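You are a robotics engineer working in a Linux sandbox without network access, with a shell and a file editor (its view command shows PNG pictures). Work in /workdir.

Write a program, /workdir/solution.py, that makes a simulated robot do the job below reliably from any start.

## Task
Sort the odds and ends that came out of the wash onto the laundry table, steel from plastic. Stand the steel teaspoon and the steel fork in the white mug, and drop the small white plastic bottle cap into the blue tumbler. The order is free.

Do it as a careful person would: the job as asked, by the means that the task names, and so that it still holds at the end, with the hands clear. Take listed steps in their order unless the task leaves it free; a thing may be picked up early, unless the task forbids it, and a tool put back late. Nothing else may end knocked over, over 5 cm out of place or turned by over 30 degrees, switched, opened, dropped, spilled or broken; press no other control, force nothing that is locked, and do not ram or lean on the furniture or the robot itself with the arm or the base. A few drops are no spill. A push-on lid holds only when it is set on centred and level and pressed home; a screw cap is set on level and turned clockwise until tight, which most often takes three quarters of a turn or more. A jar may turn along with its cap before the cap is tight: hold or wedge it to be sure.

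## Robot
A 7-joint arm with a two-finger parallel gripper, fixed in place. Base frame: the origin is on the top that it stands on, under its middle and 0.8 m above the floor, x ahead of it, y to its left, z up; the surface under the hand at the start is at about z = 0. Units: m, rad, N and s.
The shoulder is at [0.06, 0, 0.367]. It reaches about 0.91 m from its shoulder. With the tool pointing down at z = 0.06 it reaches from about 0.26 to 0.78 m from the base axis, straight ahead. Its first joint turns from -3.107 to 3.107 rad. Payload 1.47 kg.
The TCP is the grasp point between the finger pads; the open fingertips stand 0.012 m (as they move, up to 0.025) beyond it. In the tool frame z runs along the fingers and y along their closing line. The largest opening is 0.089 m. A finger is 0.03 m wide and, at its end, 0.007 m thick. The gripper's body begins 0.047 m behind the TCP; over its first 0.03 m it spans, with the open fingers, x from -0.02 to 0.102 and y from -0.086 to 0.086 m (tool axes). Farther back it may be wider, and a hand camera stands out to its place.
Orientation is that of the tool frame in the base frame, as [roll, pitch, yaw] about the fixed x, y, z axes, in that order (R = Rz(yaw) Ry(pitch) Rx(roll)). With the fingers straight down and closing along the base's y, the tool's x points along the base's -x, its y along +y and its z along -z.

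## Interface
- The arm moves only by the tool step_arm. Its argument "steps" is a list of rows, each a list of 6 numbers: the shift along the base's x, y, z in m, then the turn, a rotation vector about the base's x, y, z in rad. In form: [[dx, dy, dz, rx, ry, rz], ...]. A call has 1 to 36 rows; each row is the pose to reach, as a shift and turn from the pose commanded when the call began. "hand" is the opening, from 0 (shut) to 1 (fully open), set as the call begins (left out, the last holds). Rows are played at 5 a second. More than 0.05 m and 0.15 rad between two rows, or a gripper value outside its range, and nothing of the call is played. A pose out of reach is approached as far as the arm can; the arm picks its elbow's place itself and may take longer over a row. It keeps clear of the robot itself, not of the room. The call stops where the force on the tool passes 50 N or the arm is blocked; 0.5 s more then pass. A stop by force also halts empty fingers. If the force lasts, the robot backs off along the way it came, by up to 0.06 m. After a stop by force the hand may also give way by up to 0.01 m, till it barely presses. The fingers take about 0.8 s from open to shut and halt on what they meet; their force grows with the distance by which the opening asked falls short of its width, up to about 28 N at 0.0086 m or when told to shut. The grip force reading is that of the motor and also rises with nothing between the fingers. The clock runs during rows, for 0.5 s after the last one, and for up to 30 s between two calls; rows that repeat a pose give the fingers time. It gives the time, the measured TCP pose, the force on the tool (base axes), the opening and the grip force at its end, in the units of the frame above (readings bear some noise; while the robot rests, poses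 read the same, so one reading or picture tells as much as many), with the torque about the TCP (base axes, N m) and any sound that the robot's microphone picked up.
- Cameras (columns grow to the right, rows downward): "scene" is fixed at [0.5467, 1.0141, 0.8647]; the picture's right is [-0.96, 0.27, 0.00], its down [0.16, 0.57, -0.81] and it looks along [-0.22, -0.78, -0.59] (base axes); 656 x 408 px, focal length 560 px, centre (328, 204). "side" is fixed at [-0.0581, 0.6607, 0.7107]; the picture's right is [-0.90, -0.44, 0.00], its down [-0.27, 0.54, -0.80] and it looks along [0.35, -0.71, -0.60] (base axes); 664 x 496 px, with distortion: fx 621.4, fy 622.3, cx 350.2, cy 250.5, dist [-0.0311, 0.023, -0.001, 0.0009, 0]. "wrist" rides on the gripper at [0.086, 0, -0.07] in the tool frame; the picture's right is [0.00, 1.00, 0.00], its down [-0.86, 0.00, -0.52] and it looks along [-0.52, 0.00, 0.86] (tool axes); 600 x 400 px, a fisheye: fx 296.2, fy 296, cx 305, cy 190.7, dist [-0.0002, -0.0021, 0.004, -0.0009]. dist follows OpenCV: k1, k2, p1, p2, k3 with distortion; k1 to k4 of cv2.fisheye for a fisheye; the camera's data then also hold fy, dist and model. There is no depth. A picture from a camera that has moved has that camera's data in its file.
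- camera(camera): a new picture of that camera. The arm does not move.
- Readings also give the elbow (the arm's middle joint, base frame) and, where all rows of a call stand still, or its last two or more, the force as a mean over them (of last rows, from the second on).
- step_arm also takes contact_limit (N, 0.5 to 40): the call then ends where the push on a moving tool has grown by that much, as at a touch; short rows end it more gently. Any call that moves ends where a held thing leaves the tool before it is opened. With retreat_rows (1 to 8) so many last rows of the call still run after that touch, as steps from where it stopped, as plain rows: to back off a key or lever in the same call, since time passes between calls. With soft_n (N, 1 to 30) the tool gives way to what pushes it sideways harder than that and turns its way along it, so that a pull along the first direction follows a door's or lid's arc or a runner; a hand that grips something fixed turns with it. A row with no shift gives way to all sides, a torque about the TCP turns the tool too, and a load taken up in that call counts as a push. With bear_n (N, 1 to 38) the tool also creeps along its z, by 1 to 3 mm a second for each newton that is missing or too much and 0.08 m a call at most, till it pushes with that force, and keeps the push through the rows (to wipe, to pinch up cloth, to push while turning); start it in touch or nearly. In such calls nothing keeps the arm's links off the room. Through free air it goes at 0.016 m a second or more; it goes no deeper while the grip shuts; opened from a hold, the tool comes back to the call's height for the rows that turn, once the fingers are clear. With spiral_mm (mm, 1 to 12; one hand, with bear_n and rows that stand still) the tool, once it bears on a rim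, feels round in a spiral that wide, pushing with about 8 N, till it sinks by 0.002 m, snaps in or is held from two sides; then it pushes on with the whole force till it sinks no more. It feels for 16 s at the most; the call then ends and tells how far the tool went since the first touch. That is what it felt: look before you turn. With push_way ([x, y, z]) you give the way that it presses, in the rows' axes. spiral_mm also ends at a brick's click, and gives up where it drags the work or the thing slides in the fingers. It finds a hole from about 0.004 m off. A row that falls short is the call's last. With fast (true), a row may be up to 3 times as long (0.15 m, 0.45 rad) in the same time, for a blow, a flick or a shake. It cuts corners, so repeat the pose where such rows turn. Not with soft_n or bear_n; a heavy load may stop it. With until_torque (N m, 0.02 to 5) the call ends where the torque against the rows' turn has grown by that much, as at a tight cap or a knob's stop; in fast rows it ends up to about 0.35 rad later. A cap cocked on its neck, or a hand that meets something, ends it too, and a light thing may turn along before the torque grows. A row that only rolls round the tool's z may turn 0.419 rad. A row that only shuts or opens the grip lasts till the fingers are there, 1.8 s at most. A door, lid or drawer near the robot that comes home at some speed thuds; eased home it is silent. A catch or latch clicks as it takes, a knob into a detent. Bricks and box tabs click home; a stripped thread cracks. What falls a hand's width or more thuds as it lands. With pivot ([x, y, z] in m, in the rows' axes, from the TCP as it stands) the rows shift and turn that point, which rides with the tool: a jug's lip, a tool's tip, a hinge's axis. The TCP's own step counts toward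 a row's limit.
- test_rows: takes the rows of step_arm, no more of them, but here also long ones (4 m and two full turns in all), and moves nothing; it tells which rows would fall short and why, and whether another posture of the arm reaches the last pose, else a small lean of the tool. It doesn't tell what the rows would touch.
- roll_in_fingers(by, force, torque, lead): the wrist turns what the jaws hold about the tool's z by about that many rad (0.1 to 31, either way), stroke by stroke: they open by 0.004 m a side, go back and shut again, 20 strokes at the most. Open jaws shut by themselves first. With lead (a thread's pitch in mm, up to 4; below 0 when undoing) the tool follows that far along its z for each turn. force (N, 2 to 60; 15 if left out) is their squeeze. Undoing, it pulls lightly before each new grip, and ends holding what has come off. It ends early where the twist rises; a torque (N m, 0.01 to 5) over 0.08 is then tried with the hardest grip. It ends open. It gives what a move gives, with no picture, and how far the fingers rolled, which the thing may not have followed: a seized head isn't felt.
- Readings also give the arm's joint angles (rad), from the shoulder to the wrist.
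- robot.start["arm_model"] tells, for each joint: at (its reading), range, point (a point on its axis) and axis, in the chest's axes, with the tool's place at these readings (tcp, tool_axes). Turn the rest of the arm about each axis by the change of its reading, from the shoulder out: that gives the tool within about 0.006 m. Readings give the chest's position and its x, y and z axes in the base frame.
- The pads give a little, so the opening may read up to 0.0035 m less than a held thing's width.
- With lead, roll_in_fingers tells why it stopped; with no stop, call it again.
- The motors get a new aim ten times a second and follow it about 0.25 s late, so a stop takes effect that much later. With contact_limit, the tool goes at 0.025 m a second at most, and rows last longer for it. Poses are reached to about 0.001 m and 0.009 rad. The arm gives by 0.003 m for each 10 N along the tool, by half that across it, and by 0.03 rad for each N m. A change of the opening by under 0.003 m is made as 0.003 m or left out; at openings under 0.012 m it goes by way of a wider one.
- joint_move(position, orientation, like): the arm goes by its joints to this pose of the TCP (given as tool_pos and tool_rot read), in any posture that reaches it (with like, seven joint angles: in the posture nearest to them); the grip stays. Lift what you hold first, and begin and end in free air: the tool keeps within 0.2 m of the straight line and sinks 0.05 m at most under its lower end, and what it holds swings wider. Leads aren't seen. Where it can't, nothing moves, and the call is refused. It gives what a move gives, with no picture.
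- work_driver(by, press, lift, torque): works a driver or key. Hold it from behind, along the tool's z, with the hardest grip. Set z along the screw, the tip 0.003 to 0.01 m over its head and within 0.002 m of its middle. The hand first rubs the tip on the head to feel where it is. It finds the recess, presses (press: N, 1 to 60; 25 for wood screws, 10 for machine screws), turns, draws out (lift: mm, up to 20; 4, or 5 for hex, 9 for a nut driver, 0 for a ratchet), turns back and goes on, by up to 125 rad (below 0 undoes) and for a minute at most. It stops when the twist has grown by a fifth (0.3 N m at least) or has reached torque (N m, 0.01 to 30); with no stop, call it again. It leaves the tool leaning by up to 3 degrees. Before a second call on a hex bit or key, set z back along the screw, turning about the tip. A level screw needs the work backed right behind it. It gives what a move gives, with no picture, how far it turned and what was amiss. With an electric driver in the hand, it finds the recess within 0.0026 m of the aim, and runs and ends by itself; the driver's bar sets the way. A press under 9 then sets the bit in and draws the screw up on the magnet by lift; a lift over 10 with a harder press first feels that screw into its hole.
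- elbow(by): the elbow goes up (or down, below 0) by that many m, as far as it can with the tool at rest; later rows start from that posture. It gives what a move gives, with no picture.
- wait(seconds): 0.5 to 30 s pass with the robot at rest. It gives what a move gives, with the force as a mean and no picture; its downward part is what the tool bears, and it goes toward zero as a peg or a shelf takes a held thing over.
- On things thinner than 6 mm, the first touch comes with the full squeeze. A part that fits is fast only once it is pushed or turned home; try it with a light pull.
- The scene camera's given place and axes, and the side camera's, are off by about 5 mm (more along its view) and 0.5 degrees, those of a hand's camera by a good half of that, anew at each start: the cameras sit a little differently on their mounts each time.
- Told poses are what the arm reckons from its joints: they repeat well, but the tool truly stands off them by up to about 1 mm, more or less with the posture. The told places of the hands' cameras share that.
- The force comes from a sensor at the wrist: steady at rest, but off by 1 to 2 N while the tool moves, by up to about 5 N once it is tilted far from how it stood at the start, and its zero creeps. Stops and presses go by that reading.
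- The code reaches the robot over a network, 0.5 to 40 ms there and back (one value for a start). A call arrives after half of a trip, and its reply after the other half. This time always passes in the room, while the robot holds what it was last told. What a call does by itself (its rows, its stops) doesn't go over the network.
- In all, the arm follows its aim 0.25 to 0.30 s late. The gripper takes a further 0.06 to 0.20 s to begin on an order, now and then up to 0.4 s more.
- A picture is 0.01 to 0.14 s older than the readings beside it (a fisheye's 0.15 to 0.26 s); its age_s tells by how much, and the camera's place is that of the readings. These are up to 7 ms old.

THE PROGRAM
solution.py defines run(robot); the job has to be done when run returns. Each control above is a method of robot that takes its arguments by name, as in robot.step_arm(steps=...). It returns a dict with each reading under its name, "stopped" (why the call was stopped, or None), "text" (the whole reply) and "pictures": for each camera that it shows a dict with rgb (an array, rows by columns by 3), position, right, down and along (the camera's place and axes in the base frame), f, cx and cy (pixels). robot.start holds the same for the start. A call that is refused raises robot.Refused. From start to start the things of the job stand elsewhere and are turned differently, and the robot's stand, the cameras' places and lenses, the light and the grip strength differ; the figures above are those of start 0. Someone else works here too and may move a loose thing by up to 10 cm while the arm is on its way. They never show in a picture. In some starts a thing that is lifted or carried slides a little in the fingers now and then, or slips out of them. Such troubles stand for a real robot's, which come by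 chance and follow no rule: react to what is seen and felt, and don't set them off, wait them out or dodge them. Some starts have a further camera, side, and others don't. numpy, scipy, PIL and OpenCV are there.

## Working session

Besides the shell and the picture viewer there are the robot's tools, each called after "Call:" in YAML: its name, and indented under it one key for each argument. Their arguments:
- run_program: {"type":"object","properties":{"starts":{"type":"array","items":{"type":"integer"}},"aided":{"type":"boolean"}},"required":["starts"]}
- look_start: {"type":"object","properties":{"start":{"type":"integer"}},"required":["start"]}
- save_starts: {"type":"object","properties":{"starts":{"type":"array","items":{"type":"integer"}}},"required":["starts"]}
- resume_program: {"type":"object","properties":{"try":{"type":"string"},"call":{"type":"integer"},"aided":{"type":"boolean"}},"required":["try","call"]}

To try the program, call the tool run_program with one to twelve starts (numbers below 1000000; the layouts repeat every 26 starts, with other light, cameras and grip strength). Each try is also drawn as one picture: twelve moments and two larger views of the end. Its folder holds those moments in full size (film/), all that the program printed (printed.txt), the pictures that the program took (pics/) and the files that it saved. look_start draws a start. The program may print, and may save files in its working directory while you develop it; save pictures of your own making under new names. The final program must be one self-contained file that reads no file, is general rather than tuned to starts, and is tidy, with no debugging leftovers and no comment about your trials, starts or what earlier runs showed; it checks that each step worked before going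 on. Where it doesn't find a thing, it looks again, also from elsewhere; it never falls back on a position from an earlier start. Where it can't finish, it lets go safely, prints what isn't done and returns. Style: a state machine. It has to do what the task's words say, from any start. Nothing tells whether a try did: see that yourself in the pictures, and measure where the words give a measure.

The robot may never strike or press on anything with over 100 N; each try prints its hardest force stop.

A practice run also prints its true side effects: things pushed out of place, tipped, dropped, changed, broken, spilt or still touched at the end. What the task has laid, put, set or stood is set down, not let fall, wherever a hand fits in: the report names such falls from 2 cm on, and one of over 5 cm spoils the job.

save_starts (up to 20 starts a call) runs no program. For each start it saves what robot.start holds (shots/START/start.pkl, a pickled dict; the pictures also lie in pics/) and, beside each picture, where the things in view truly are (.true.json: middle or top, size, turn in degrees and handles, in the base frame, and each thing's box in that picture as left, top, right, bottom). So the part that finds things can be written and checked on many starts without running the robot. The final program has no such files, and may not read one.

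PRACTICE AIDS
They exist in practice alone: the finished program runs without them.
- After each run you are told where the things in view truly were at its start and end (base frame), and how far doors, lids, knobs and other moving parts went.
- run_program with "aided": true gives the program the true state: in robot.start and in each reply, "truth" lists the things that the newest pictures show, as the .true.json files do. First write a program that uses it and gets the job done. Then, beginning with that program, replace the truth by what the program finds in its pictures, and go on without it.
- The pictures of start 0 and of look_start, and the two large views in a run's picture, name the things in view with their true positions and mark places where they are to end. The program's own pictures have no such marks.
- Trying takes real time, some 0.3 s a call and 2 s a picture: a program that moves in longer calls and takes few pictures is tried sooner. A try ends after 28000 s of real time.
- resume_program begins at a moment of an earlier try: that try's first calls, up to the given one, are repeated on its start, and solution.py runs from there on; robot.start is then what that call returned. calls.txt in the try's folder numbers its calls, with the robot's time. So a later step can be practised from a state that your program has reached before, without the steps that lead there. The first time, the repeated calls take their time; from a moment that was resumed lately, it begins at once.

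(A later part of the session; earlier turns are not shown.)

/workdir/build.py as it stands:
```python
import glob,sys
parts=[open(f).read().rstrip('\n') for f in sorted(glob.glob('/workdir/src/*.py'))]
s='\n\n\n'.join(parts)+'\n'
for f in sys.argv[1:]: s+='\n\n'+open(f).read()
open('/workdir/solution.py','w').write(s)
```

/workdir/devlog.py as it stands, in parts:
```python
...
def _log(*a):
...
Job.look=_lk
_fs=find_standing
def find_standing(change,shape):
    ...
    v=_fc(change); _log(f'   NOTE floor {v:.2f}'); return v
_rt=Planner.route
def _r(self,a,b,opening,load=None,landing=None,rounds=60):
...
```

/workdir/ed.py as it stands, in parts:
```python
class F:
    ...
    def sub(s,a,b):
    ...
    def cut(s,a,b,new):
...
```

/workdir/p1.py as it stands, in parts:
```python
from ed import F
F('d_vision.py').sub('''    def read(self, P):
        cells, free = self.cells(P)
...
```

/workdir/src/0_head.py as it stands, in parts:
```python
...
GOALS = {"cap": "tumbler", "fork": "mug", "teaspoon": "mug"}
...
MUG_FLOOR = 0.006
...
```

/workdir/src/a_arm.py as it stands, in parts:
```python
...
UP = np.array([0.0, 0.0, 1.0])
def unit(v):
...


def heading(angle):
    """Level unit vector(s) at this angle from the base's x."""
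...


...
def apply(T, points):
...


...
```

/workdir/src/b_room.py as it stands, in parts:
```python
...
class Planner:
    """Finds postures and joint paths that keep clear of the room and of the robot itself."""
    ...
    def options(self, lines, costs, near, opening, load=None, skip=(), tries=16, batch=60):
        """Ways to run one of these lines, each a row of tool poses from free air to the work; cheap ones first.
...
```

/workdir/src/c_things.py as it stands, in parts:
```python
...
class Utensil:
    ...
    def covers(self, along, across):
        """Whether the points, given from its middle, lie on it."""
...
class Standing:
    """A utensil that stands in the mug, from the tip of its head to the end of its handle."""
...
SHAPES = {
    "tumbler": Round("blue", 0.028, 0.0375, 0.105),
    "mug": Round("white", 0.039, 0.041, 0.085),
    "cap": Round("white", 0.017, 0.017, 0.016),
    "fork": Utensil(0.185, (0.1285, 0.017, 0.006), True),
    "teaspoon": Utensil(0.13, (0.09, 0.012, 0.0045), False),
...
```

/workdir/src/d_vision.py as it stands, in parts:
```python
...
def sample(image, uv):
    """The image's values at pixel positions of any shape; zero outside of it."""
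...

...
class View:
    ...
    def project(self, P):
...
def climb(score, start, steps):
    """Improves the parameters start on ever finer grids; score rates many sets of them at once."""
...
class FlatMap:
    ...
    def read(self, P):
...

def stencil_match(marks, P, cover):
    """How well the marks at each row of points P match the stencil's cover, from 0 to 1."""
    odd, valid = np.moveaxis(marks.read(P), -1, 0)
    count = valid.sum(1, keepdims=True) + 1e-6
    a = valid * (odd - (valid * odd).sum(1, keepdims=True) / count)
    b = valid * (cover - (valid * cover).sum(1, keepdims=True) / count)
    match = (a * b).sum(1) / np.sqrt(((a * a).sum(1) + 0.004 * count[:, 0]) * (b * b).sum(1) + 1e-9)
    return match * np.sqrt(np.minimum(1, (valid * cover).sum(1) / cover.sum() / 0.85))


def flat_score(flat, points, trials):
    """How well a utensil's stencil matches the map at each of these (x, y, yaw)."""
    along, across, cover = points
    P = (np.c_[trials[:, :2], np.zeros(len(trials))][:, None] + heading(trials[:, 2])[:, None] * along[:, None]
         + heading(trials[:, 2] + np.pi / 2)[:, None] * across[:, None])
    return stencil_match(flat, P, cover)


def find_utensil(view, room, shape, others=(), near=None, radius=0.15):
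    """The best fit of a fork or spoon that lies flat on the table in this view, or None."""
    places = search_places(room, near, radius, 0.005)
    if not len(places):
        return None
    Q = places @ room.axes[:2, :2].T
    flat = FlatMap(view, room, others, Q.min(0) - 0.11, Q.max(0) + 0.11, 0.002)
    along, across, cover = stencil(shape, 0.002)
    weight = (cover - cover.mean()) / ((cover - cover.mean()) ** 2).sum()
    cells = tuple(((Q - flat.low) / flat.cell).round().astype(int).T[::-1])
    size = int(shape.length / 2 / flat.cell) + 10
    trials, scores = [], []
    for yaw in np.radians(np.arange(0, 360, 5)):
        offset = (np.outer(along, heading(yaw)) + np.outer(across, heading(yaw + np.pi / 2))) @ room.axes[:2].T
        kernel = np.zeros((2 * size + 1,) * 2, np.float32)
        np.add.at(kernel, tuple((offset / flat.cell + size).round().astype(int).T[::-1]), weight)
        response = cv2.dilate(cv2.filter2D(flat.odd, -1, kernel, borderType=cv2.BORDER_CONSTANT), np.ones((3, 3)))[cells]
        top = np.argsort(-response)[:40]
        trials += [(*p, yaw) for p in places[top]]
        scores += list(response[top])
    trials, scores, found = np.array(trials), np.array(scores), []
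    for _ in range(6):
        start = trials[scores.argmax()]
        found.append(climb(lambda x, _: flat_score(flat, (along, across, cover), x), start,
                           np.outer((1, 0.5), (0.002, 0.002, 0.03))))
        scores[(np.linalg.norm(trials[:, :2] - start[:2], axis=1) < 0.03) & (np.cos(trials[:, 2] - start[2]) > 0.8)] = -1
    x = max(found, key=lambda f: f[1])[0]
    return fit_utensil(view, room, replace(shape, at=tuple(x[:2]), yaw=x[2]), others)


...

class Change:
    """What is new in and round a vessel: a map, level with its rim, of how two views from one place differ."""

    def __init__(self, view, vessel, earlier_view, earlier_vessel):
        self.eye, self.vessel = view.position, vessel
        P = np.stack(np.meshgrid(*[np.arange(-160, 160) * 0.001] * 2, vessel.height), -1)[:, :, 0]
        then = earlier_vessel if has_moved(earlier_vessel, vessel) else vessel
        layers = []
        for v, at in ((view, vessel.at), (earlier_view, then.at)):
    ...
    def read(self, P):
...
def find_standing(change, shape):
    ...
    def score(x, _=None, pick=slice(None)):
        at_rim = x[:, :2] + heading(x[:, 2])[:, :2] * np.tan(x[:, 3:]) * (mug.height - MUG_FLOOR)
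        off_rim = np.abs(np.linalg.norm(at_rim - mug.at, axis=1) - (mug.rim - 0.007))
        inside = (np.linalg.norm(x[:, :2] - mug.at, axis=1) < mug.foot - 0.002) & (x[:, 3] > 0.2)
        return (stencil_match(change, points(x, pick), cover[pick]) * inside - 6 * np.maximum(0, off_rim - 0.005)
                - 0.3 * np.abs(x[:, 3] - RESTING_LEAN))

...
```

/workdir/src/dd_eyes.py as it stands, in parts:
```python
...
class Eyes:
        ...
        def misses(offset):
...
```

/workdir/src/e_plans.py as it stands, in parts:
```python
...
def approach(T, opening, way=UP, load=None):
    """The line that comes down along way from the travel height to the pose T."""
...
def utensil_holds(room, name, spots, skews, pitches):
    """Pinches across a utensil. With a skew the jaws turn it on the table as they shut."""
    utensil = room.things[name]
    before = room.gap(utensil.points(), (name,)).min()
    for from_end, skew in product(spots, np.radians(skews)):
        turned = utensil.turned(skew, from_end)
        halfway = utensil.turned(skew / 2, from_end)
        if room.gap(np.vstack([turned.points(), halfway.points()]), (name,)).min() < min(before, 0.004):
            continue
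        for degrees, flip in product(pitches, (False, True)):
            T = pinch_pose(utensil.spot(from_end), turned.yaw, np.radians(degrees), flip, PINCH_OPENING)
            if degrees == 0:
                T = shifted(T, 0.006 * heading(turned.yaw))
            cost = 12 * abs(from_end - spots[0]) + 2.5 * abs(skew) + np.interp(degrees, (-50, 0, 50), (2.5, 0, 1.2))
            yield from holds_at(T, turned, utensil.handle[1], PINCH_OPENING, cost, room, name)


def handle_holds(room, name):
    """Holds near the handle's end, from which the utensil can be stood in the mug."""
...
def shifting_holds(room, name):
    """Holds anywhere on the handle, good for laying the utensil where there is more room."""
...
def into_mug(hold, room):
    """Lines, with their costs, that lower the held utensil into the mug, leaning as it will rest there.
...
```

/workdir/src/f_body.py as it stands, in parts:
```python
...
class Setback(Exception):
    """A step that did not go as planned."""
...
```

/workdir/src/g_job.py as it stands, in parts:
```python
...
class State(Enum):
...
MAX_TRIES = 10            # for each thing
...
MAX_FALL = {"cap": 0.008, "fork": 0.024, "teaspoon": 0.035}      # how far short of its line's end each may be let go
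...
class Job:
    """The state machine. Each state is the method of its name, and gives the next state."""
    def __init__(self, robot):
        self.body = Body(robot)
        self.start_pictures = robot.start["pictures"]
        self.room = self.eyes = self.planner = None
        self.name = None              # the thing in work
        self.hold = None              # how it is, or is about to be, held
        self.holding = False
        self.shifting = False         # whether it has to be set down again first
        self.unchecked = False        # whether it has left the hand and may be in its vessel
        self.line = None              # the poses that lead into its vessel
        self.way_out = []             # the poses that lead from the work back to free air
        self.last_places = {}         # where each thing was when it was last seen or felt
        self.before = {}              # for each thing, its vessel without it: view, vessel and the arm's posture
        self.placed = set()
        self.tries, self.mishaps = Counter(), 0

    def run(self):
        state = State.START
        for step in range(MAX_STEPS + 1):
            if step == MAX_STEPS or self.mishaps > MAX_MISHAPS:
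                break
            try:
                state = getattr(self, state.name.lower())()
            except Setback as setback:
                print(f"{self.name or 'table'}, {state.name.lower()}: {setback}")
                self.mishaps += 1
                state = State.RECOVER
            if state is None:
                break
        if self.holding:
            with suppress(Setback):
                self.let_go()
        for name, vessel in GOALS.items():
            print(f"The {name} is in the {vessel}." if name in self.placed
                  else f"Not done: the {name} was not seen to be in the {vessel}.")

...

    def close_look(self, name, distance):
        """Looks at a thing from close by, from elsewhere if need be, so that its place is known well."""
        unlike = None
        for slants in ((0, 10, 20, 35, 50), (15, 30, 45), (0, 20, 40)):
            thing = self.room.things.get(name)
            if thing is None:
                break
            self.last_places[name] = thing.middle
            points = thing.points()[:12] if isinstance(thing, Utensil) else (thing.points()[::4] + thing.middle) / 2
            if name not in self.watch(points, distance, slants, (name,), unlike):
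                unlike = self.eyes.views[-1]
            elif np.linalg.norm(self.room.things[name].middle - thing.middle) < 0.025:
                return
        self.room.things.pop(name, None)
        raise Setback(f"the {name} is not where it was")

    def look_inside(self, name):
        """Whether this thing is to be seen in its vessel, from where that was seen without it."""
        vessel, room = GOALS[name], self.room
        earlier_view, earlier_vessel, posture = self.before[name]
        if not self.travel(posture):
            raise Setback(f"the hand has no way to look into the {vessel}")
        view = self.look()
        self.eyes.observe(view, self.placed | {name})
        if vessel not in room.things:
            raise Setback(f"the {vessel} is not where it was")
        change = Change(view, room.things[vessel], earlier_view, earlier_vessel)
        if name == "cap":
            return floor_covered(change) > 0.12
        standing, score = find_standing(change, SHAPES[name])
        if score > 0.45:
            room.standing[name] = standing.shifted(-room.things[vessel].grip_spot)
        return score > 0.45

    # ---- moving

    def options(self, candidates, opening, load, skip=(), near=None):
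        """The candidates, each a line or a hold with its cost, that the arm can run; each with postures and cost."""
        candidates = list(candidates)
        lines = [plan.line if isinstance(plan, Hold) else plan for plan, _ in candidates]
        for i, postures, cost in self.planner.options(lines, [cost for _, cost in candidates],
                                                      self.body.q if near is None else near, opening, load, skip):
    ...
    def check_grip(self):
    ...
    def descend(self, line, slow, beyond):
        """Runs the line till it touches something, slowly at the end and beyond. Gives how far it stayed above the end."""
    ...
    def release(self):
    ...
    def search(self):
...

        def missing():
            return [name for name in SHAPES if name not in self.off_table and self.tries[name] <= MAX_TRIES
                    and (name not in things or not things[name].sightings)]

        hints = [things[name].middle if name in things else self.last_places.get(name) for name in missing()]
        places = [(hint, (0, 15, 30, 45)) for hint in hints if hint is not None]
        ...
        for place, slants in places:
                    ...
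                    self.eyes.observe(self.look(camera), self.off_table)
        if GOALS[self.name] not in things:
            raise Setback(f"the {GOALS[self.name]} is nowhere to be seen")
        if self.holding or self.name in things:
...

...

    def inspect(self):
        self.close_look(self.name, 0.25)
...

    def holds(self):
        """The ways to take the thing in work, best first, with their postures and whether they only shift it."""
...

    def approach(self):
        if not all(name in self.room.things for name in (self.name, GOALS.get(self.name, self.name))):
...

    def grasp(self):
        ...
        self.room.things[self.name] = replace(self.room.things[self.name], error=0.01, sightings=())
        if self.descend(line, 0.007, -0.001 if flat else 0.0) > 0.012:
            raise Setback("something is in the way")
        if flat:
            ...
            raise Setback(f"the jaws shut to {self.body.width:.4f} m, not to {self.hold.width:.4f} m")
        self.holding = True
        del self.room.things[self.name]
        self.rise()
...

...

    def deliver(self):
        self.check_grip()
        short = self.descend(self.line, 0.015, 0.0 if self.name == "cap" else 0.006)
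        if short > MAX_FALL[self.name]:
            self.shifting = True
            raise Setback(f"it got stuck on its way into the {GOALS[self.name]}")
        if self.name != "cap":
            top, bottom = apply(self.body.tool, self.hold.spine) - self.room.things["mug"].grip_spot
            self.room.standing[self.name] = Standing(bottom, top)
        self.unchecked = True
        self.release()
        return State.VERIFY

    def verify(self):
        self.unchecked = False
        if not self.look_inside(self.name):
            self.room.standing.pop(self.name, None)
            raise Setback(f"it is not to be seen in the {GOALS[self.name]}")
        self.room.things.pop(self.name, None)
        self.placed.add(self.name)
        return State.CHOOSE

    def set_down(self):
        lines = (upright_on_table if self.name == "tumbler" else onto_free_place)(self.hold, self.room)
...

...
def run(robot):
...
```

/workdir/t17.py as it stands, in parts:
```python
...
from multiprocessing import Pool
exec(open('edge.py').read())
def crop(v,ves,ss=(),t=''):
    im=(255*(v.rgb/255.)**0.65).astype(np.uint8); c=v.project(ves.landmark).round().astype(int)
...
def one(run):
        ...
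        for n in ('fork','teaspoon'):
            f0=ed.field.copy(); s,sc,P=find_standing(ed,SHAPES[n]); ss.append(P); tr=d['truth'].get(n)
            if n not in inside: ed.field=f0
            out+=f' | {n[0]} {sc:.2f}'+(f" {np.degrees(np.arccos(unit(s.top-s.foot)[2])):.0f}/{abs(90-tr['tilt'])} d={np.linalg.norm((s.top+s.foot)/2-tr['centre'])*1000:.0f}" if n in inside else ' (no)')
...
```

View /workdir/pics/b.png

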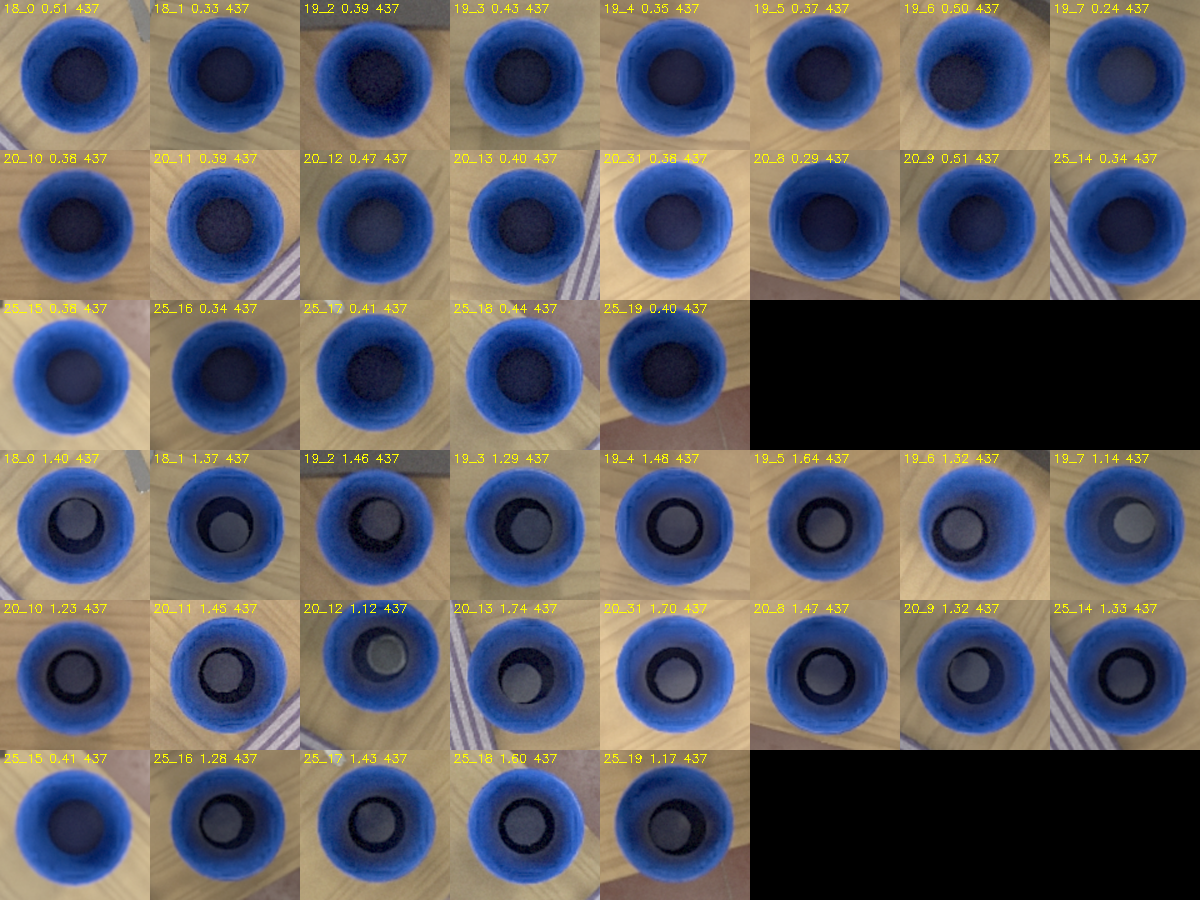

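```bash
cd /workdir && cp -r src old/src_025b && python - <<'E'
from ed import F
f=F('d_vision.py')
f.cut('class Change:',None,'''def floor_contrast(view, tumbler, height=0.018):
    """How much lighter one part of the tumbler's floor is than another; an empty floor is evenly dark."""
    x, y = np.meshgrid(*[np.linspace(-0.024, 0.024, 25)] * 2)
    P = np.stack([x, y, np.full_like(x, height)], -1)[np.hypot(x, y) < 0.024] + tumbler.grip_spot
    at_rim = view.position + (P - view.position) * (view.position[2] - tumbler.height) / (view.position[2] - height)
    P = P[np.linalg.norm(at_rim[:, :2] - tumbler.at, axis=1) < tumbler.rim - 0.005]
    red = np.log(sample(view.smooth, view.project(P))[:, 0] + 6) if len(P) else [0]
    return np.subtract(*np.percentile(red, (80, 10)))


class Edges:
    """The edges that a view shows in and round the mug, less the mug's own: how clear each is and how it runs.

    An edge's normal is kept as a squared complex number, so that it counts alike whichever side is the lighter."""

    def __init__(self, view, mug):
        self.view, self.mug = view, mug
        log = np.log(view.rgb.astype(np.float32) + 12)
        fine = cv2.GaussianBlur(log, (0, 0), 0.9) - 0.7 * cv2.GaussianBlur(log, (0, 0), 2.5)
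        field = ((cv2.Sobel(fine, -1, 1, 0) + 1j * cv2.Sobel(fine, -1, 0, 1)) ** 2).sum(-1)
        size = np.abs(field)
        crest = size >= 0.5 * cv2.dilate(size, np.ones((3, 3)))
        self.field = field * view.open * crest / (size + 2 * np.percentile(size[view.open > 0], 30) + 0.08)
        ring = heading(np.arange(48) * np.pi / 24)
        floor, inner, outer = (view.project(mug.grip_spot + z * UP + radius * ring) for radius, z in (
            (mug.foot - 0.0035, MUG_FLOOR), (mug.rim - 0.004, mug.height), (mug.rim, mug.height)))
        for circle in (floor, inner, outer):
            self.strike_out(circle, 5)
        self.mouth = cv2.fillConvexPoly(np.zeros_like(view.open), outer.round().astype(np.int32), 1)
        self.scale = np.ptp(outer, axis=0).max() / (2 * mug.rim)

    @staticmethod
    def normals(uv):
        return (np.roll(uv, 1, -2) - np.roll(uv, -1, -2)) @ (0.5j, -0.5) + 1e-9

    def strike_out(self, uv, width=3):
        """Leaves the edges that run along this closed row of pixels out of further matches."""
        ways, corners = np.zeros(self.field.shape), uv.round().astype(int).tolist()
        for a, b, way in zip(corners, corners[1:] + corners, np.angle(self.normals(uv)) + 2 * np.pi):
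            cv2.line(ways, a, b, way, width)
        self.field[(ways > 0) & (np.cos(np.angle(self.field) - 2 * ways) > 0.6)] = 0

    def blurred(self, blur):
        return cv2.GaussianBlur(np.dstack([self.field.real, self.field.imag]), (0, 0), blur) * np.hypot(1, blur)

    def match(self, field, uv, size):
        """How well each outline of a thing this long runs along edges, as a whole and within the mouth, up to 1."""
        normal = self.normals(uv)
        length = np.abs(normal)
        fit = np.minimum(1, (sample(field, uv) @ (1, -1j) * (normal / length) ** 2).real)
        means = [(fit * weight).sum(1) / np.maximum(weight.sum(1), least * size * self.scale)
                 for weight, least in ((length, 1.4), (length * sample(self.mouth, uv), 0.9))]
        return np.sqrt(np.maximum(means, 0).prod(0))


def contour(shape, cell=0.0005):
    """Points round a utensil's outline: how far each is from its tip, and to its side."""
    back, across = np.meshgrid(np.arange(-0.002, shape.length + 0.002, cell), np.arange(-0.015, 0.0151, cell))
    on = shape.covers(shape.length / 2 - back, across).astype(np.uint8)
    columns, rows = max(cv2.findContours(on, cv2.RETR_EXTERNAL, cv2.CHAIN_APPROX_NONE)[0], key=len)[::6, 0].T
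    return back[rows, columns], across[rows, columns]


def fit_standing(edges, shape):
    """The best fit of a utensil that leans in the mug: its score, its place from the mug's foot, and its outline."""
    mug, (back, across) = edges.mug, contour(shape)

    def frame(x):
        """The tip, the way up and the way across, for rows of (x, y, z, way, lean, roll)."""
        way, lean, roll = x[:, 3], x[:, 4:5], x[:, 5:]
        up, level = heading(way) * np.sin(lean) + UP * np.cos(lean), heading(way + np.pi / 2)
        return x[:, :3], up, level * np.cos(roll) + np.cross(up, level) * np.sin(roll)

    def outline(x):
        tip, up, side = (v[:, None] for v in frame(x))
        return edges.view.project(mug.grip_spot + tip + up * back[:, None] + side * across[:, None])

    def score(field, x, _=None):
        tip, up, _ = frame(x)
        at_rim = tip + up * (mug.height - tip[:, 2:]) / up[:, 2:]
        rest, foot = np.linalg.norm([at_rim[:, :2], tip[:, :2]], axis=-1)
        faults = [np.maximum(rest, foot) - mug.foot + 0.002, MUG_FLOOR - tip[:, 2], tip[:, 2] - MUG_FLOOR,
                  0.028 - rest, 0.42 - x[:, 4], np.abs(x[:, 5])]
        return edges.match(field, outline(x), shape.length) - (50, 50, 2, 8, 0.5, 0.1) @ np.maximum(faults, 0)

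    tips = np.vstack([r * heading(np.arange(0, 2 * np.pi, 0.006 / r)) for r in (0.005, 0.012, 0.019, 0.025, 0.031)])
    rests = np.vstack([r * heading(np.radians(np.arange(0, 360, 6))) for r in (0.029, 0.035)])
    tip, rest = (x.reshape(-1, 3) for x in np.broadcast_arrays(tips[:, None], rests))
    trials = np.c_[tip + MUG_FLOOR * UP, np.arctan2(*(rest - tip).T[1::-1]),
                   np.arctan2(np.linalg.norm(rest - tip, axis=1), mug.height - MUG_FLOOR), np.zeros(len(tip))]
    rough, fine = (partial(score, edges.blurred(blur)) for blur in (2.0, 1.0))
    steps = np.outer((1, 1, 0.5, 0.5), (0.002, 0.002, 0.004, 0.03, 0.03, 0.2))
    x, value = max((climb(fine, start, steps) for start in trials[np.argsort(-rough(trials))[:40]]),
                   key=lambda fit: fit[1])
    tip, up, _ = (v[0] for v in frame(x[None]))
    return value, Standing(tip, tip + shape.length * up), outline(x[None])[0]


def find_standing(view, mug, names):
    """Those of these utensils that the view shows standing in the mug, with their places from its foot."""
    edges, found = Edges(view, mug), {}
    for name in names:
        score, standing, outline = fit_standing(edges, SHAPES[name])
        if score > 0.22:
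            found[name] = standing
            edges.strike_out(outline)
    return found
''')
f.cut('def stencil_match(','def find_utensil(','''def flat_score(flat, points, trials):
    """How well a utensil's stencil matches the map at each of these (x, y, yaw), up to 1."""
    along, across, cover = points
    P = (np.c_[trials[:, :2], np.zeros(len(trials))][:, None] + heading(trials[:, 2])[:, None] * along[:, None]
         + heading(trials[:, 2] + np.pi / 2)[:, None] * across[:, None])
    odd, valid = np.moveaxis(flat.read(P), -1, 0)
    count = valid.sum(1, keepdims=True) + 1e-6
    a = valid * (odd - (valid * odd).sum(1, keepdims=True) / count)
    b = valid * (cover - (valid * cover).sum(1, keepdims=True) / count)
    match = (a * b).sum(1) / np.sqrt(((a * a).sum(1) + 0.004 * count[:, 0]) * (b * b).sum(1) + 1e-9)
    return match * np.sqrt(np.minimum(1, (valid * cover).sum(1) / cover.sum() / 0.85))


''')
F('0_head.py').cut('RESTING_LEAN','PINCH_OPENING','')
F('e_plans.py').sub('''            cost = 12 * abs(from_end - spots[0]) + 2.5 * abs(skew) + np.interp(degrees, (-50, 0, 50), (2.5, 0, 1.2))
''','''            cost = (12 * abs(from_end - spots[0]) + (2.5 + 0.07 * abs(degrees)) * abs(skew)
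                    + np.interp(degrees, (-50, 0, 50), (2.5, 0, 1.2)))
''')
f=F('g_job.py')
f.sub('''        self.before = {}              # for each thing, its vessel without it: view, vessel and the arm's posture
        self.placed = set()
''','''        self.misses = []              # the poses at which the jaws got no hold
        self.lifted, self.placed = set(), set()
''')
f.sub('''    def close_look(self, name, distance):
        """Looks at a thing from close by, from elsewhere if need be, so that its place is known well."""
        unlike = None
        for slants in ((0, 10, 20, 35, 50), (15, 30, 45), (0, 20, 40)):
''','''    def close_look(self, name, distance, unlike=None):
        """Looks at a thing from close by, from elsewhere if need be, so that its place is known well."""
        for slants in ((0, 10, 20, 35, 50), (15, 30, 45), (0, 20, 40))[unlike is not None:]:
''')
f.cut('    def look_inside(self, name):','    # ---- moving','''    def look_inside(self, unlike=None):
        """Looks into the vessel of the thing in work, and notes what is in it. Whether that thing is."""
        room, goal = self.room, GOALS[self.name]
        self.close_look(goal, 0.29, unlike)
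        view, vessel = self.eyes.views[-1], room.things[goal]
        inside = [name for name in GOALS if GOALS[name] == goal and name in self.lifted
                  and not (self.holding and name == self.name)]
        if goal == "mug":
            inside = find_standing(view, vessel, inside)
            room.standing.update(inside)
        elif vessel.lying is not None or floor_contrast(view, vessel) < 0.8:
            inside = []
        for name in inside:
            room.things.pop(name, None)
            self.placed.add(name)
        return self.name in inside

''')
f.sub('''            return [name for name in SHAPES if name not in self.off_table and self.tries[name] <= MAX_TRIES
                    and (name not in things or not things[name].sightings)]
''','''            return [name for name in SHAPES if name not in self.off_table
                    and (name == self.name or self.tries[name] < MAX_TRIES)
                    and (name not in things or not things[name].sightings)]
''')
f.cut('''        if GOALS[self.name] not in things:
            raise Setback(f"the {GOALS[self.name]} is nowhere''','    def inspect(self):','''        if GOALS[self.name] in things and (self.holding or self.name in things):
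            return State.AIM
        self.tries[self.name] += 3
        if GOALS[self.name] in things and self.name in self.lifted:
            return State.VERIFY
        raise Setback(f"the {self.name if GOALS[self.name] in things else GOALS[self.name]} is nowhere to be seen")

    def aim(self):
        if self.look_inside():
            return State.CHOOSE
        vessel = GOALS[self.name]
        if self.room.things[vessel].lying is None:
            return State.CARRY if self.holding else State.INSPECT
        if self.holding:
            return State.SET_DOWN
        self.name = vessel
        return State.APPROACH

''')
f.cut('    def holds(self):','    def approach(self):','''    def takes(self, candidates, count):
        """The best of these holds that the arm can run. One that is like a hold that has missed costs more."""
        def like(T, other):
            return np.linalg.norm((T - other)[:3, 3]) < 0.03 and np.linalg.norm((T - other)[:3, :3]) < 0.4

        candidates = ((hold, cost + 1.5 * sum(like(hold.line[-1], miss) for miss in self.misses))
                      for hold, cost in candidates)
        return islice(self.options(candidates, self.opening, None, (self.name,)), count)

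    def holds(self):
        """The ways to take the thing in work, best first, with their postures and whether they only shift it."""
        name, room = self.name, self.room
        if isinstance(SHAPES[name], Round):
            for hold, postures, _ in self.takes((cap_holds if name == "cap" else lying_holds)(room, name), 4):
                yield hold, postures, name == "tumbler"
            return
        whole, tilts = [], []
        for hold, postures, cost in self.takes(handle_holds(room, name), 60):
            tilt = hold.line[-1][:3, :3]
            if len(whole) < 6 and not any(np.allclose(tilt, other) for other in tilts):
                tilts.append(tilt)
                ways_in = self.options(into_mug(hold, room), self.opening, hold.balls, (name, "in mug"), postures[0])
                whole += [(cost + more, hold, postures) for _, _, more in islice(ways_in, 1)]
        for _, hold, postures in sorted(whole, key=lambda plan: plan[0]):
            yield hold, postures, False
        for hold, postures, _ in self.takes(shifting_holds(room, name), 4):
            yield hold, postures, True

''')
f.sub('''        if self.descend(line, 0.007, -0.001 if flat else 0.0) > 0.012:
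''','''        self.misses.append(line[-1])
        if self.descend(line, 0.007, -0.001 if flat else 0.0) > 0.012:
''')
f.sub('''        self.holding = True
        del self''','''        self.misses.pop()
        self.lifted.add(self.name)
        self.holding = True
        del self''')
f.cut('    def deliver(self):','    def set_down(self):','''    def deliver(self):
        self.check_grip()
        if self.name != "cap":
            top, bottom = apply(self.line[-1], self.hold.spine) - self.room.things["mug"].grip_spot
            self.room.standing[self.name] = Standing(bottom, top)
        if self.descend(self.line, 0.015, 0.0 if self.name == "cap" else 0.006) > MAX_FALL[self.name]:
            self.shifting = True
            raise Setback(f"it got stuck on its way into the {GOALS[self.name]}")
        self.unchecked = True
        self.release()
        return State.VERIFY

    def verify(self):
        self.unchecked = False
        if self.look_inside() or (self.name not in self.room.things and self.look_inside(self.eyes.views[-1])):
            return State.CHOOSE
        self.room.standing.pop(self.name, None)
        raise Setback(f"it is not to be seen in the {GOALS[self.name]}")

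''')
f.sub('''        if self.holding:
            if self.mishaps > 4:''','''        if self.holding:
            self.room.standing.pop(self.name, None)
            if self.mishaps > 4:''')
f=F('../devlog.py')
f.cut('_fs=find_standing','_rt=Planner.route','''_fs=fit_standing
def fit_standing(edges,shape):
    v,s,o=_fs(edges,shape); tr=_J['truth'].get('fork' if shape.tines else 'teaspoon'); d=s.top-s.foot
    _log(f"   NOTE standing {'fork' if shape.tines else 'spoon'} {v:.2f} lean {np.degrees(np.arccos(unit(d)[2])):.0f}", f"true lean {90-tr['tilt']} z {tr['centre'][2]} d={((s.top+s.foot)/2+edges.mug.grip_spot-tr['centre'])*1000}" if tr else ''); return v,s,o
_fc=floor_contrast
def floor_contrast(*a):
    v=_fc(*a); _log(f'   NOTE floor {v:.2f}'); return v
''')
f=F('../t17.py')
f.sub("exec(open('edge.py').read())\n","")
f.sub("f0=ed.field.copy(); s,sc,P=find_standing(ed,SHAPES[n]);","sc,s,P=fit_standing(ed,SHAPES[n]); s=Standing(s.foot+ves.grip_spot,s.top+ves.grip_spot);")
f.sub("if n not in inside: ed.field=f0","if n in inside: ed.strike_out(P)")
E
grep -n "shifted(self" src/c_things.py; grep -n "in_mug" -A4 src/b_room.py | head -20; time bash t17s.sh | cut -c1-130; grep -E "^025.*f\+t" t17.txt; cat src/f_body.py
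```

```text
131:    def shifted(self, by):
44:    def in_mug(self):
45-        return [utensil.shifted(self.things["mug"].grip_spot) for utensil in self.standing.values() if "mug" in self.things]
46-
47-    def to_base(self, u, v, z=0.0):
48-        return np.stack(np.broadcast_arrays(u, v, z), -1) @ self.axes
--
91:        for utensil in self.in_mug:
92-            gap = np.minimum(gap, utensil.handle_gap(P) - (0 if "in mug" in skip else 0.015))
93-        return gap
94-
95-    def gap(self, P, skip=()):
BAD 018_0/192 f+t   t 0.19 28/36 d=10
BAD 020_8/119 f+t   f 0.13 24/0 d=53 
BAD 020_12/228 f+t   t 0.11 28/0 d=47
BAD 020_13/140 f+t   t 0.07 31/36 d=12
f neg [0.21, 0.2, 0.19, 0.18, 0.18, 0.18, 0.18, 0.18, 0.17, 0.17, 0.16, 0.14] 
  pos [0.26, 0.28, 0.33, 0.33, 0.33, 0.33, 0.38, 0.39, 0.4, 0.41, 0.42, 0.44, 0.45, 0.45, 0.46, 0.47, 0.47, 0.48, 0.49, 0.49, 0.51
t neg [0.15, 0.12, 0.11, 0.11, 0.11, 0.11, 0.1, 0.1, 0.09, 0.09, 0.09, 0.08] 
  pos [0.13, 0.2, 0.25, 0.26, 0.28, 0.29, 0.3, 0.34, 0.34, 0.35, 0.35, 0.36, 0.36, 0.38, 0.39, 0.39, 0.39, 0.39, 0.4, 0.4, 0.44, 0
025_14/121 f+t | f 0.38 34/36 d=3 | t 0.29 39/31 d=5
025_15/432 f+t | f 0.41 33/37 d=5 | t 0.44 35/32 d=1
025_16/119 f+t | f 0.44 36/38 d=2 | t 0.26 39/30 d=6
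025_17/188 f+t | f 0.40 31/34 d=4 | t 0.34 37/32 d=4
025_18/192 f+t | f 0.42 33/36 d=4 | t 0.39 36/33 d=2
025_19/133 f+t | f 0.33 35/39 d=4 | t 0.35 37/37 d=4
# ---------------------------------------------------------------- moving

class Setback(Exception):
    """A step that did not go as planned."""


class Refusal(Setback):
    """A call that the robot did not carry out."""


class Body:
    """The robot's controls, with its newest readings."""

    def __init__(self, robot):
        self.robot, self.reading, self.arm = robot, robot.start, Arm(robot.start)

    @property
    def q(self):
        return np.array(self.reading["joint angles"])

    @property
    def tool(self):
        return pose(self.reading["tool_pos"], Rotation.from_euler("xyz", self.reading["tool_rot"]).as_matrix())

    @property
    def width(self):
        return self.reading["grip_width"]

    @property
    def push(self):
        """The upward force on the tool."""
        return self.reading["contact_force"][2]

    def balls(self, load=None):
        """Balls that cover the arm, the hand and its load as they stand."""
        hand = hand_balls(self.width) if load is None else np.vstack([hand_balls(self.width), load])
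        return np.vstack([np.c_[self.arm.link_balls(self.arm.frames(self.q))[0], LINK_BALLS[:, 4]],
                          np.c_[apply(self.tool, hand[:, :3]), hand[:, 3]]])

    def call(self, control, **arguments):
        """Works a control. Gives why it stopped short, or None."""
        try:
            self.reading = {**self.reading, **getattr(self.robot, control)(**arguments)}
        except self.robot.Refused as refusal:
            raise Refusal(f"{control} was refused: {refusal}") from None
        return self.reading["stopped"]

    def picture(self, camera):
        self.call("wait", seconds=0.5)
        self.call("camera", camera=camera)
        return self.reading["pictures"][camera]

    def grip(self, opening):
        self.call("step_arm", steps=[[0.0] * 6], hand=min(1.0, opening / MAX_OPENING))

    def slide(self, goals, step=0.015, **options):
        """Straight through these tool poses, step metres a row. Gives why it stopped short, or None."""
        start = self.tool
        corners = [np.zeros(6)] + [np.r_[T[:3, 3] - start[:3, 3],
                                         Rotation.from_matrix(T[:3, :3] @ start[:3, :3].T).as_rotvec()] for T in goals]
        lengths = np.linalg.norm(np.diff(corners, axis=0) * (1, 1, 1, 0.3, 0.3, 0.3), axis=1)
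        step = max(step, lengths.sum() / (36 - len(goals)))
        rows = [np.linspace(a, b, int(length / step) + 2)[1:] for a, b, length in zip(corners, corners[1:], lengths)]
        return self.call("step_arm", steps=np.vstack(rows).tolist(), **options)

    def move(self, goals, **options):
        """Like slide, for a move that has to arrive."""
        stopped = self.slide(goals, **options)
        if stopped or np.linalg.norm(self.tool[:3, 3] - goals[-1][:3, 3]) > 0.004:
            raise Setback(f"the hand did not arrive: {stopped or 'out of reach'}")

    def bear_down(self, free_push):
        """Lowers the hand in small steps till it rests lightly on what is under it."""
        for _ in range(14):
            stopped = self.call("step_arm", steps=[[0, 0, -0.0008, 0, 0, 0]] * 4)
            if stopped or self.push - free_push > 2.5:
                return
        raise Setback("the fingers did not find the table")

    def swing(self, goal, longest=1.2):
        """By the joints straight to this posture, in pieces; a piece that is refused is tried in shorter ones."""
        for q in np.linspace(self.q, goal, int(np.abs(goal - self.q).max() / longest) + 2)[1:]:
            T = self.arm.tool_pose(q)[0]
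            try:
                stopped = self.call("joint_move", position=T[:3, 3].tolist(), like=q.tolist(),
                                    orientation=Rotation.from_matrix(T[:3, :3]).as_euler("xyz").tolist())
            except Refusal:
                stopped = self.swing(q, longest / 3) if longest > 0.2 else self.slide([T])
            if stopped or np.linalg.norm(self.tool[:3, 3] - T[:3, 3]) > 0.01:
                raise Setback(f"the arm did not arrive: {stopped or 'out of reach'}")
real	0m39.059s
user	1m3.505s
sys	0m7.464s
```

```bash
cd /workdir && python build.py devlog.py && python -c "import solution" && rm -f log.txt && cat sh.sh
```

```text
#!/bin/bash
# short view of a log: sh.sh RUN [all]
f=$(ls -d /workdir/runs/$1* | tail -1)/log.txt
if [ "$2" = all ]; then grep -v 'camera wrist' $f | cut -c1-${3:-210}; else grep -E 'SETBACK|SLID|MOVED|HOLD|NOTE|blocked|leant|left' $f | cut -c1-${3:-210}; fi
```

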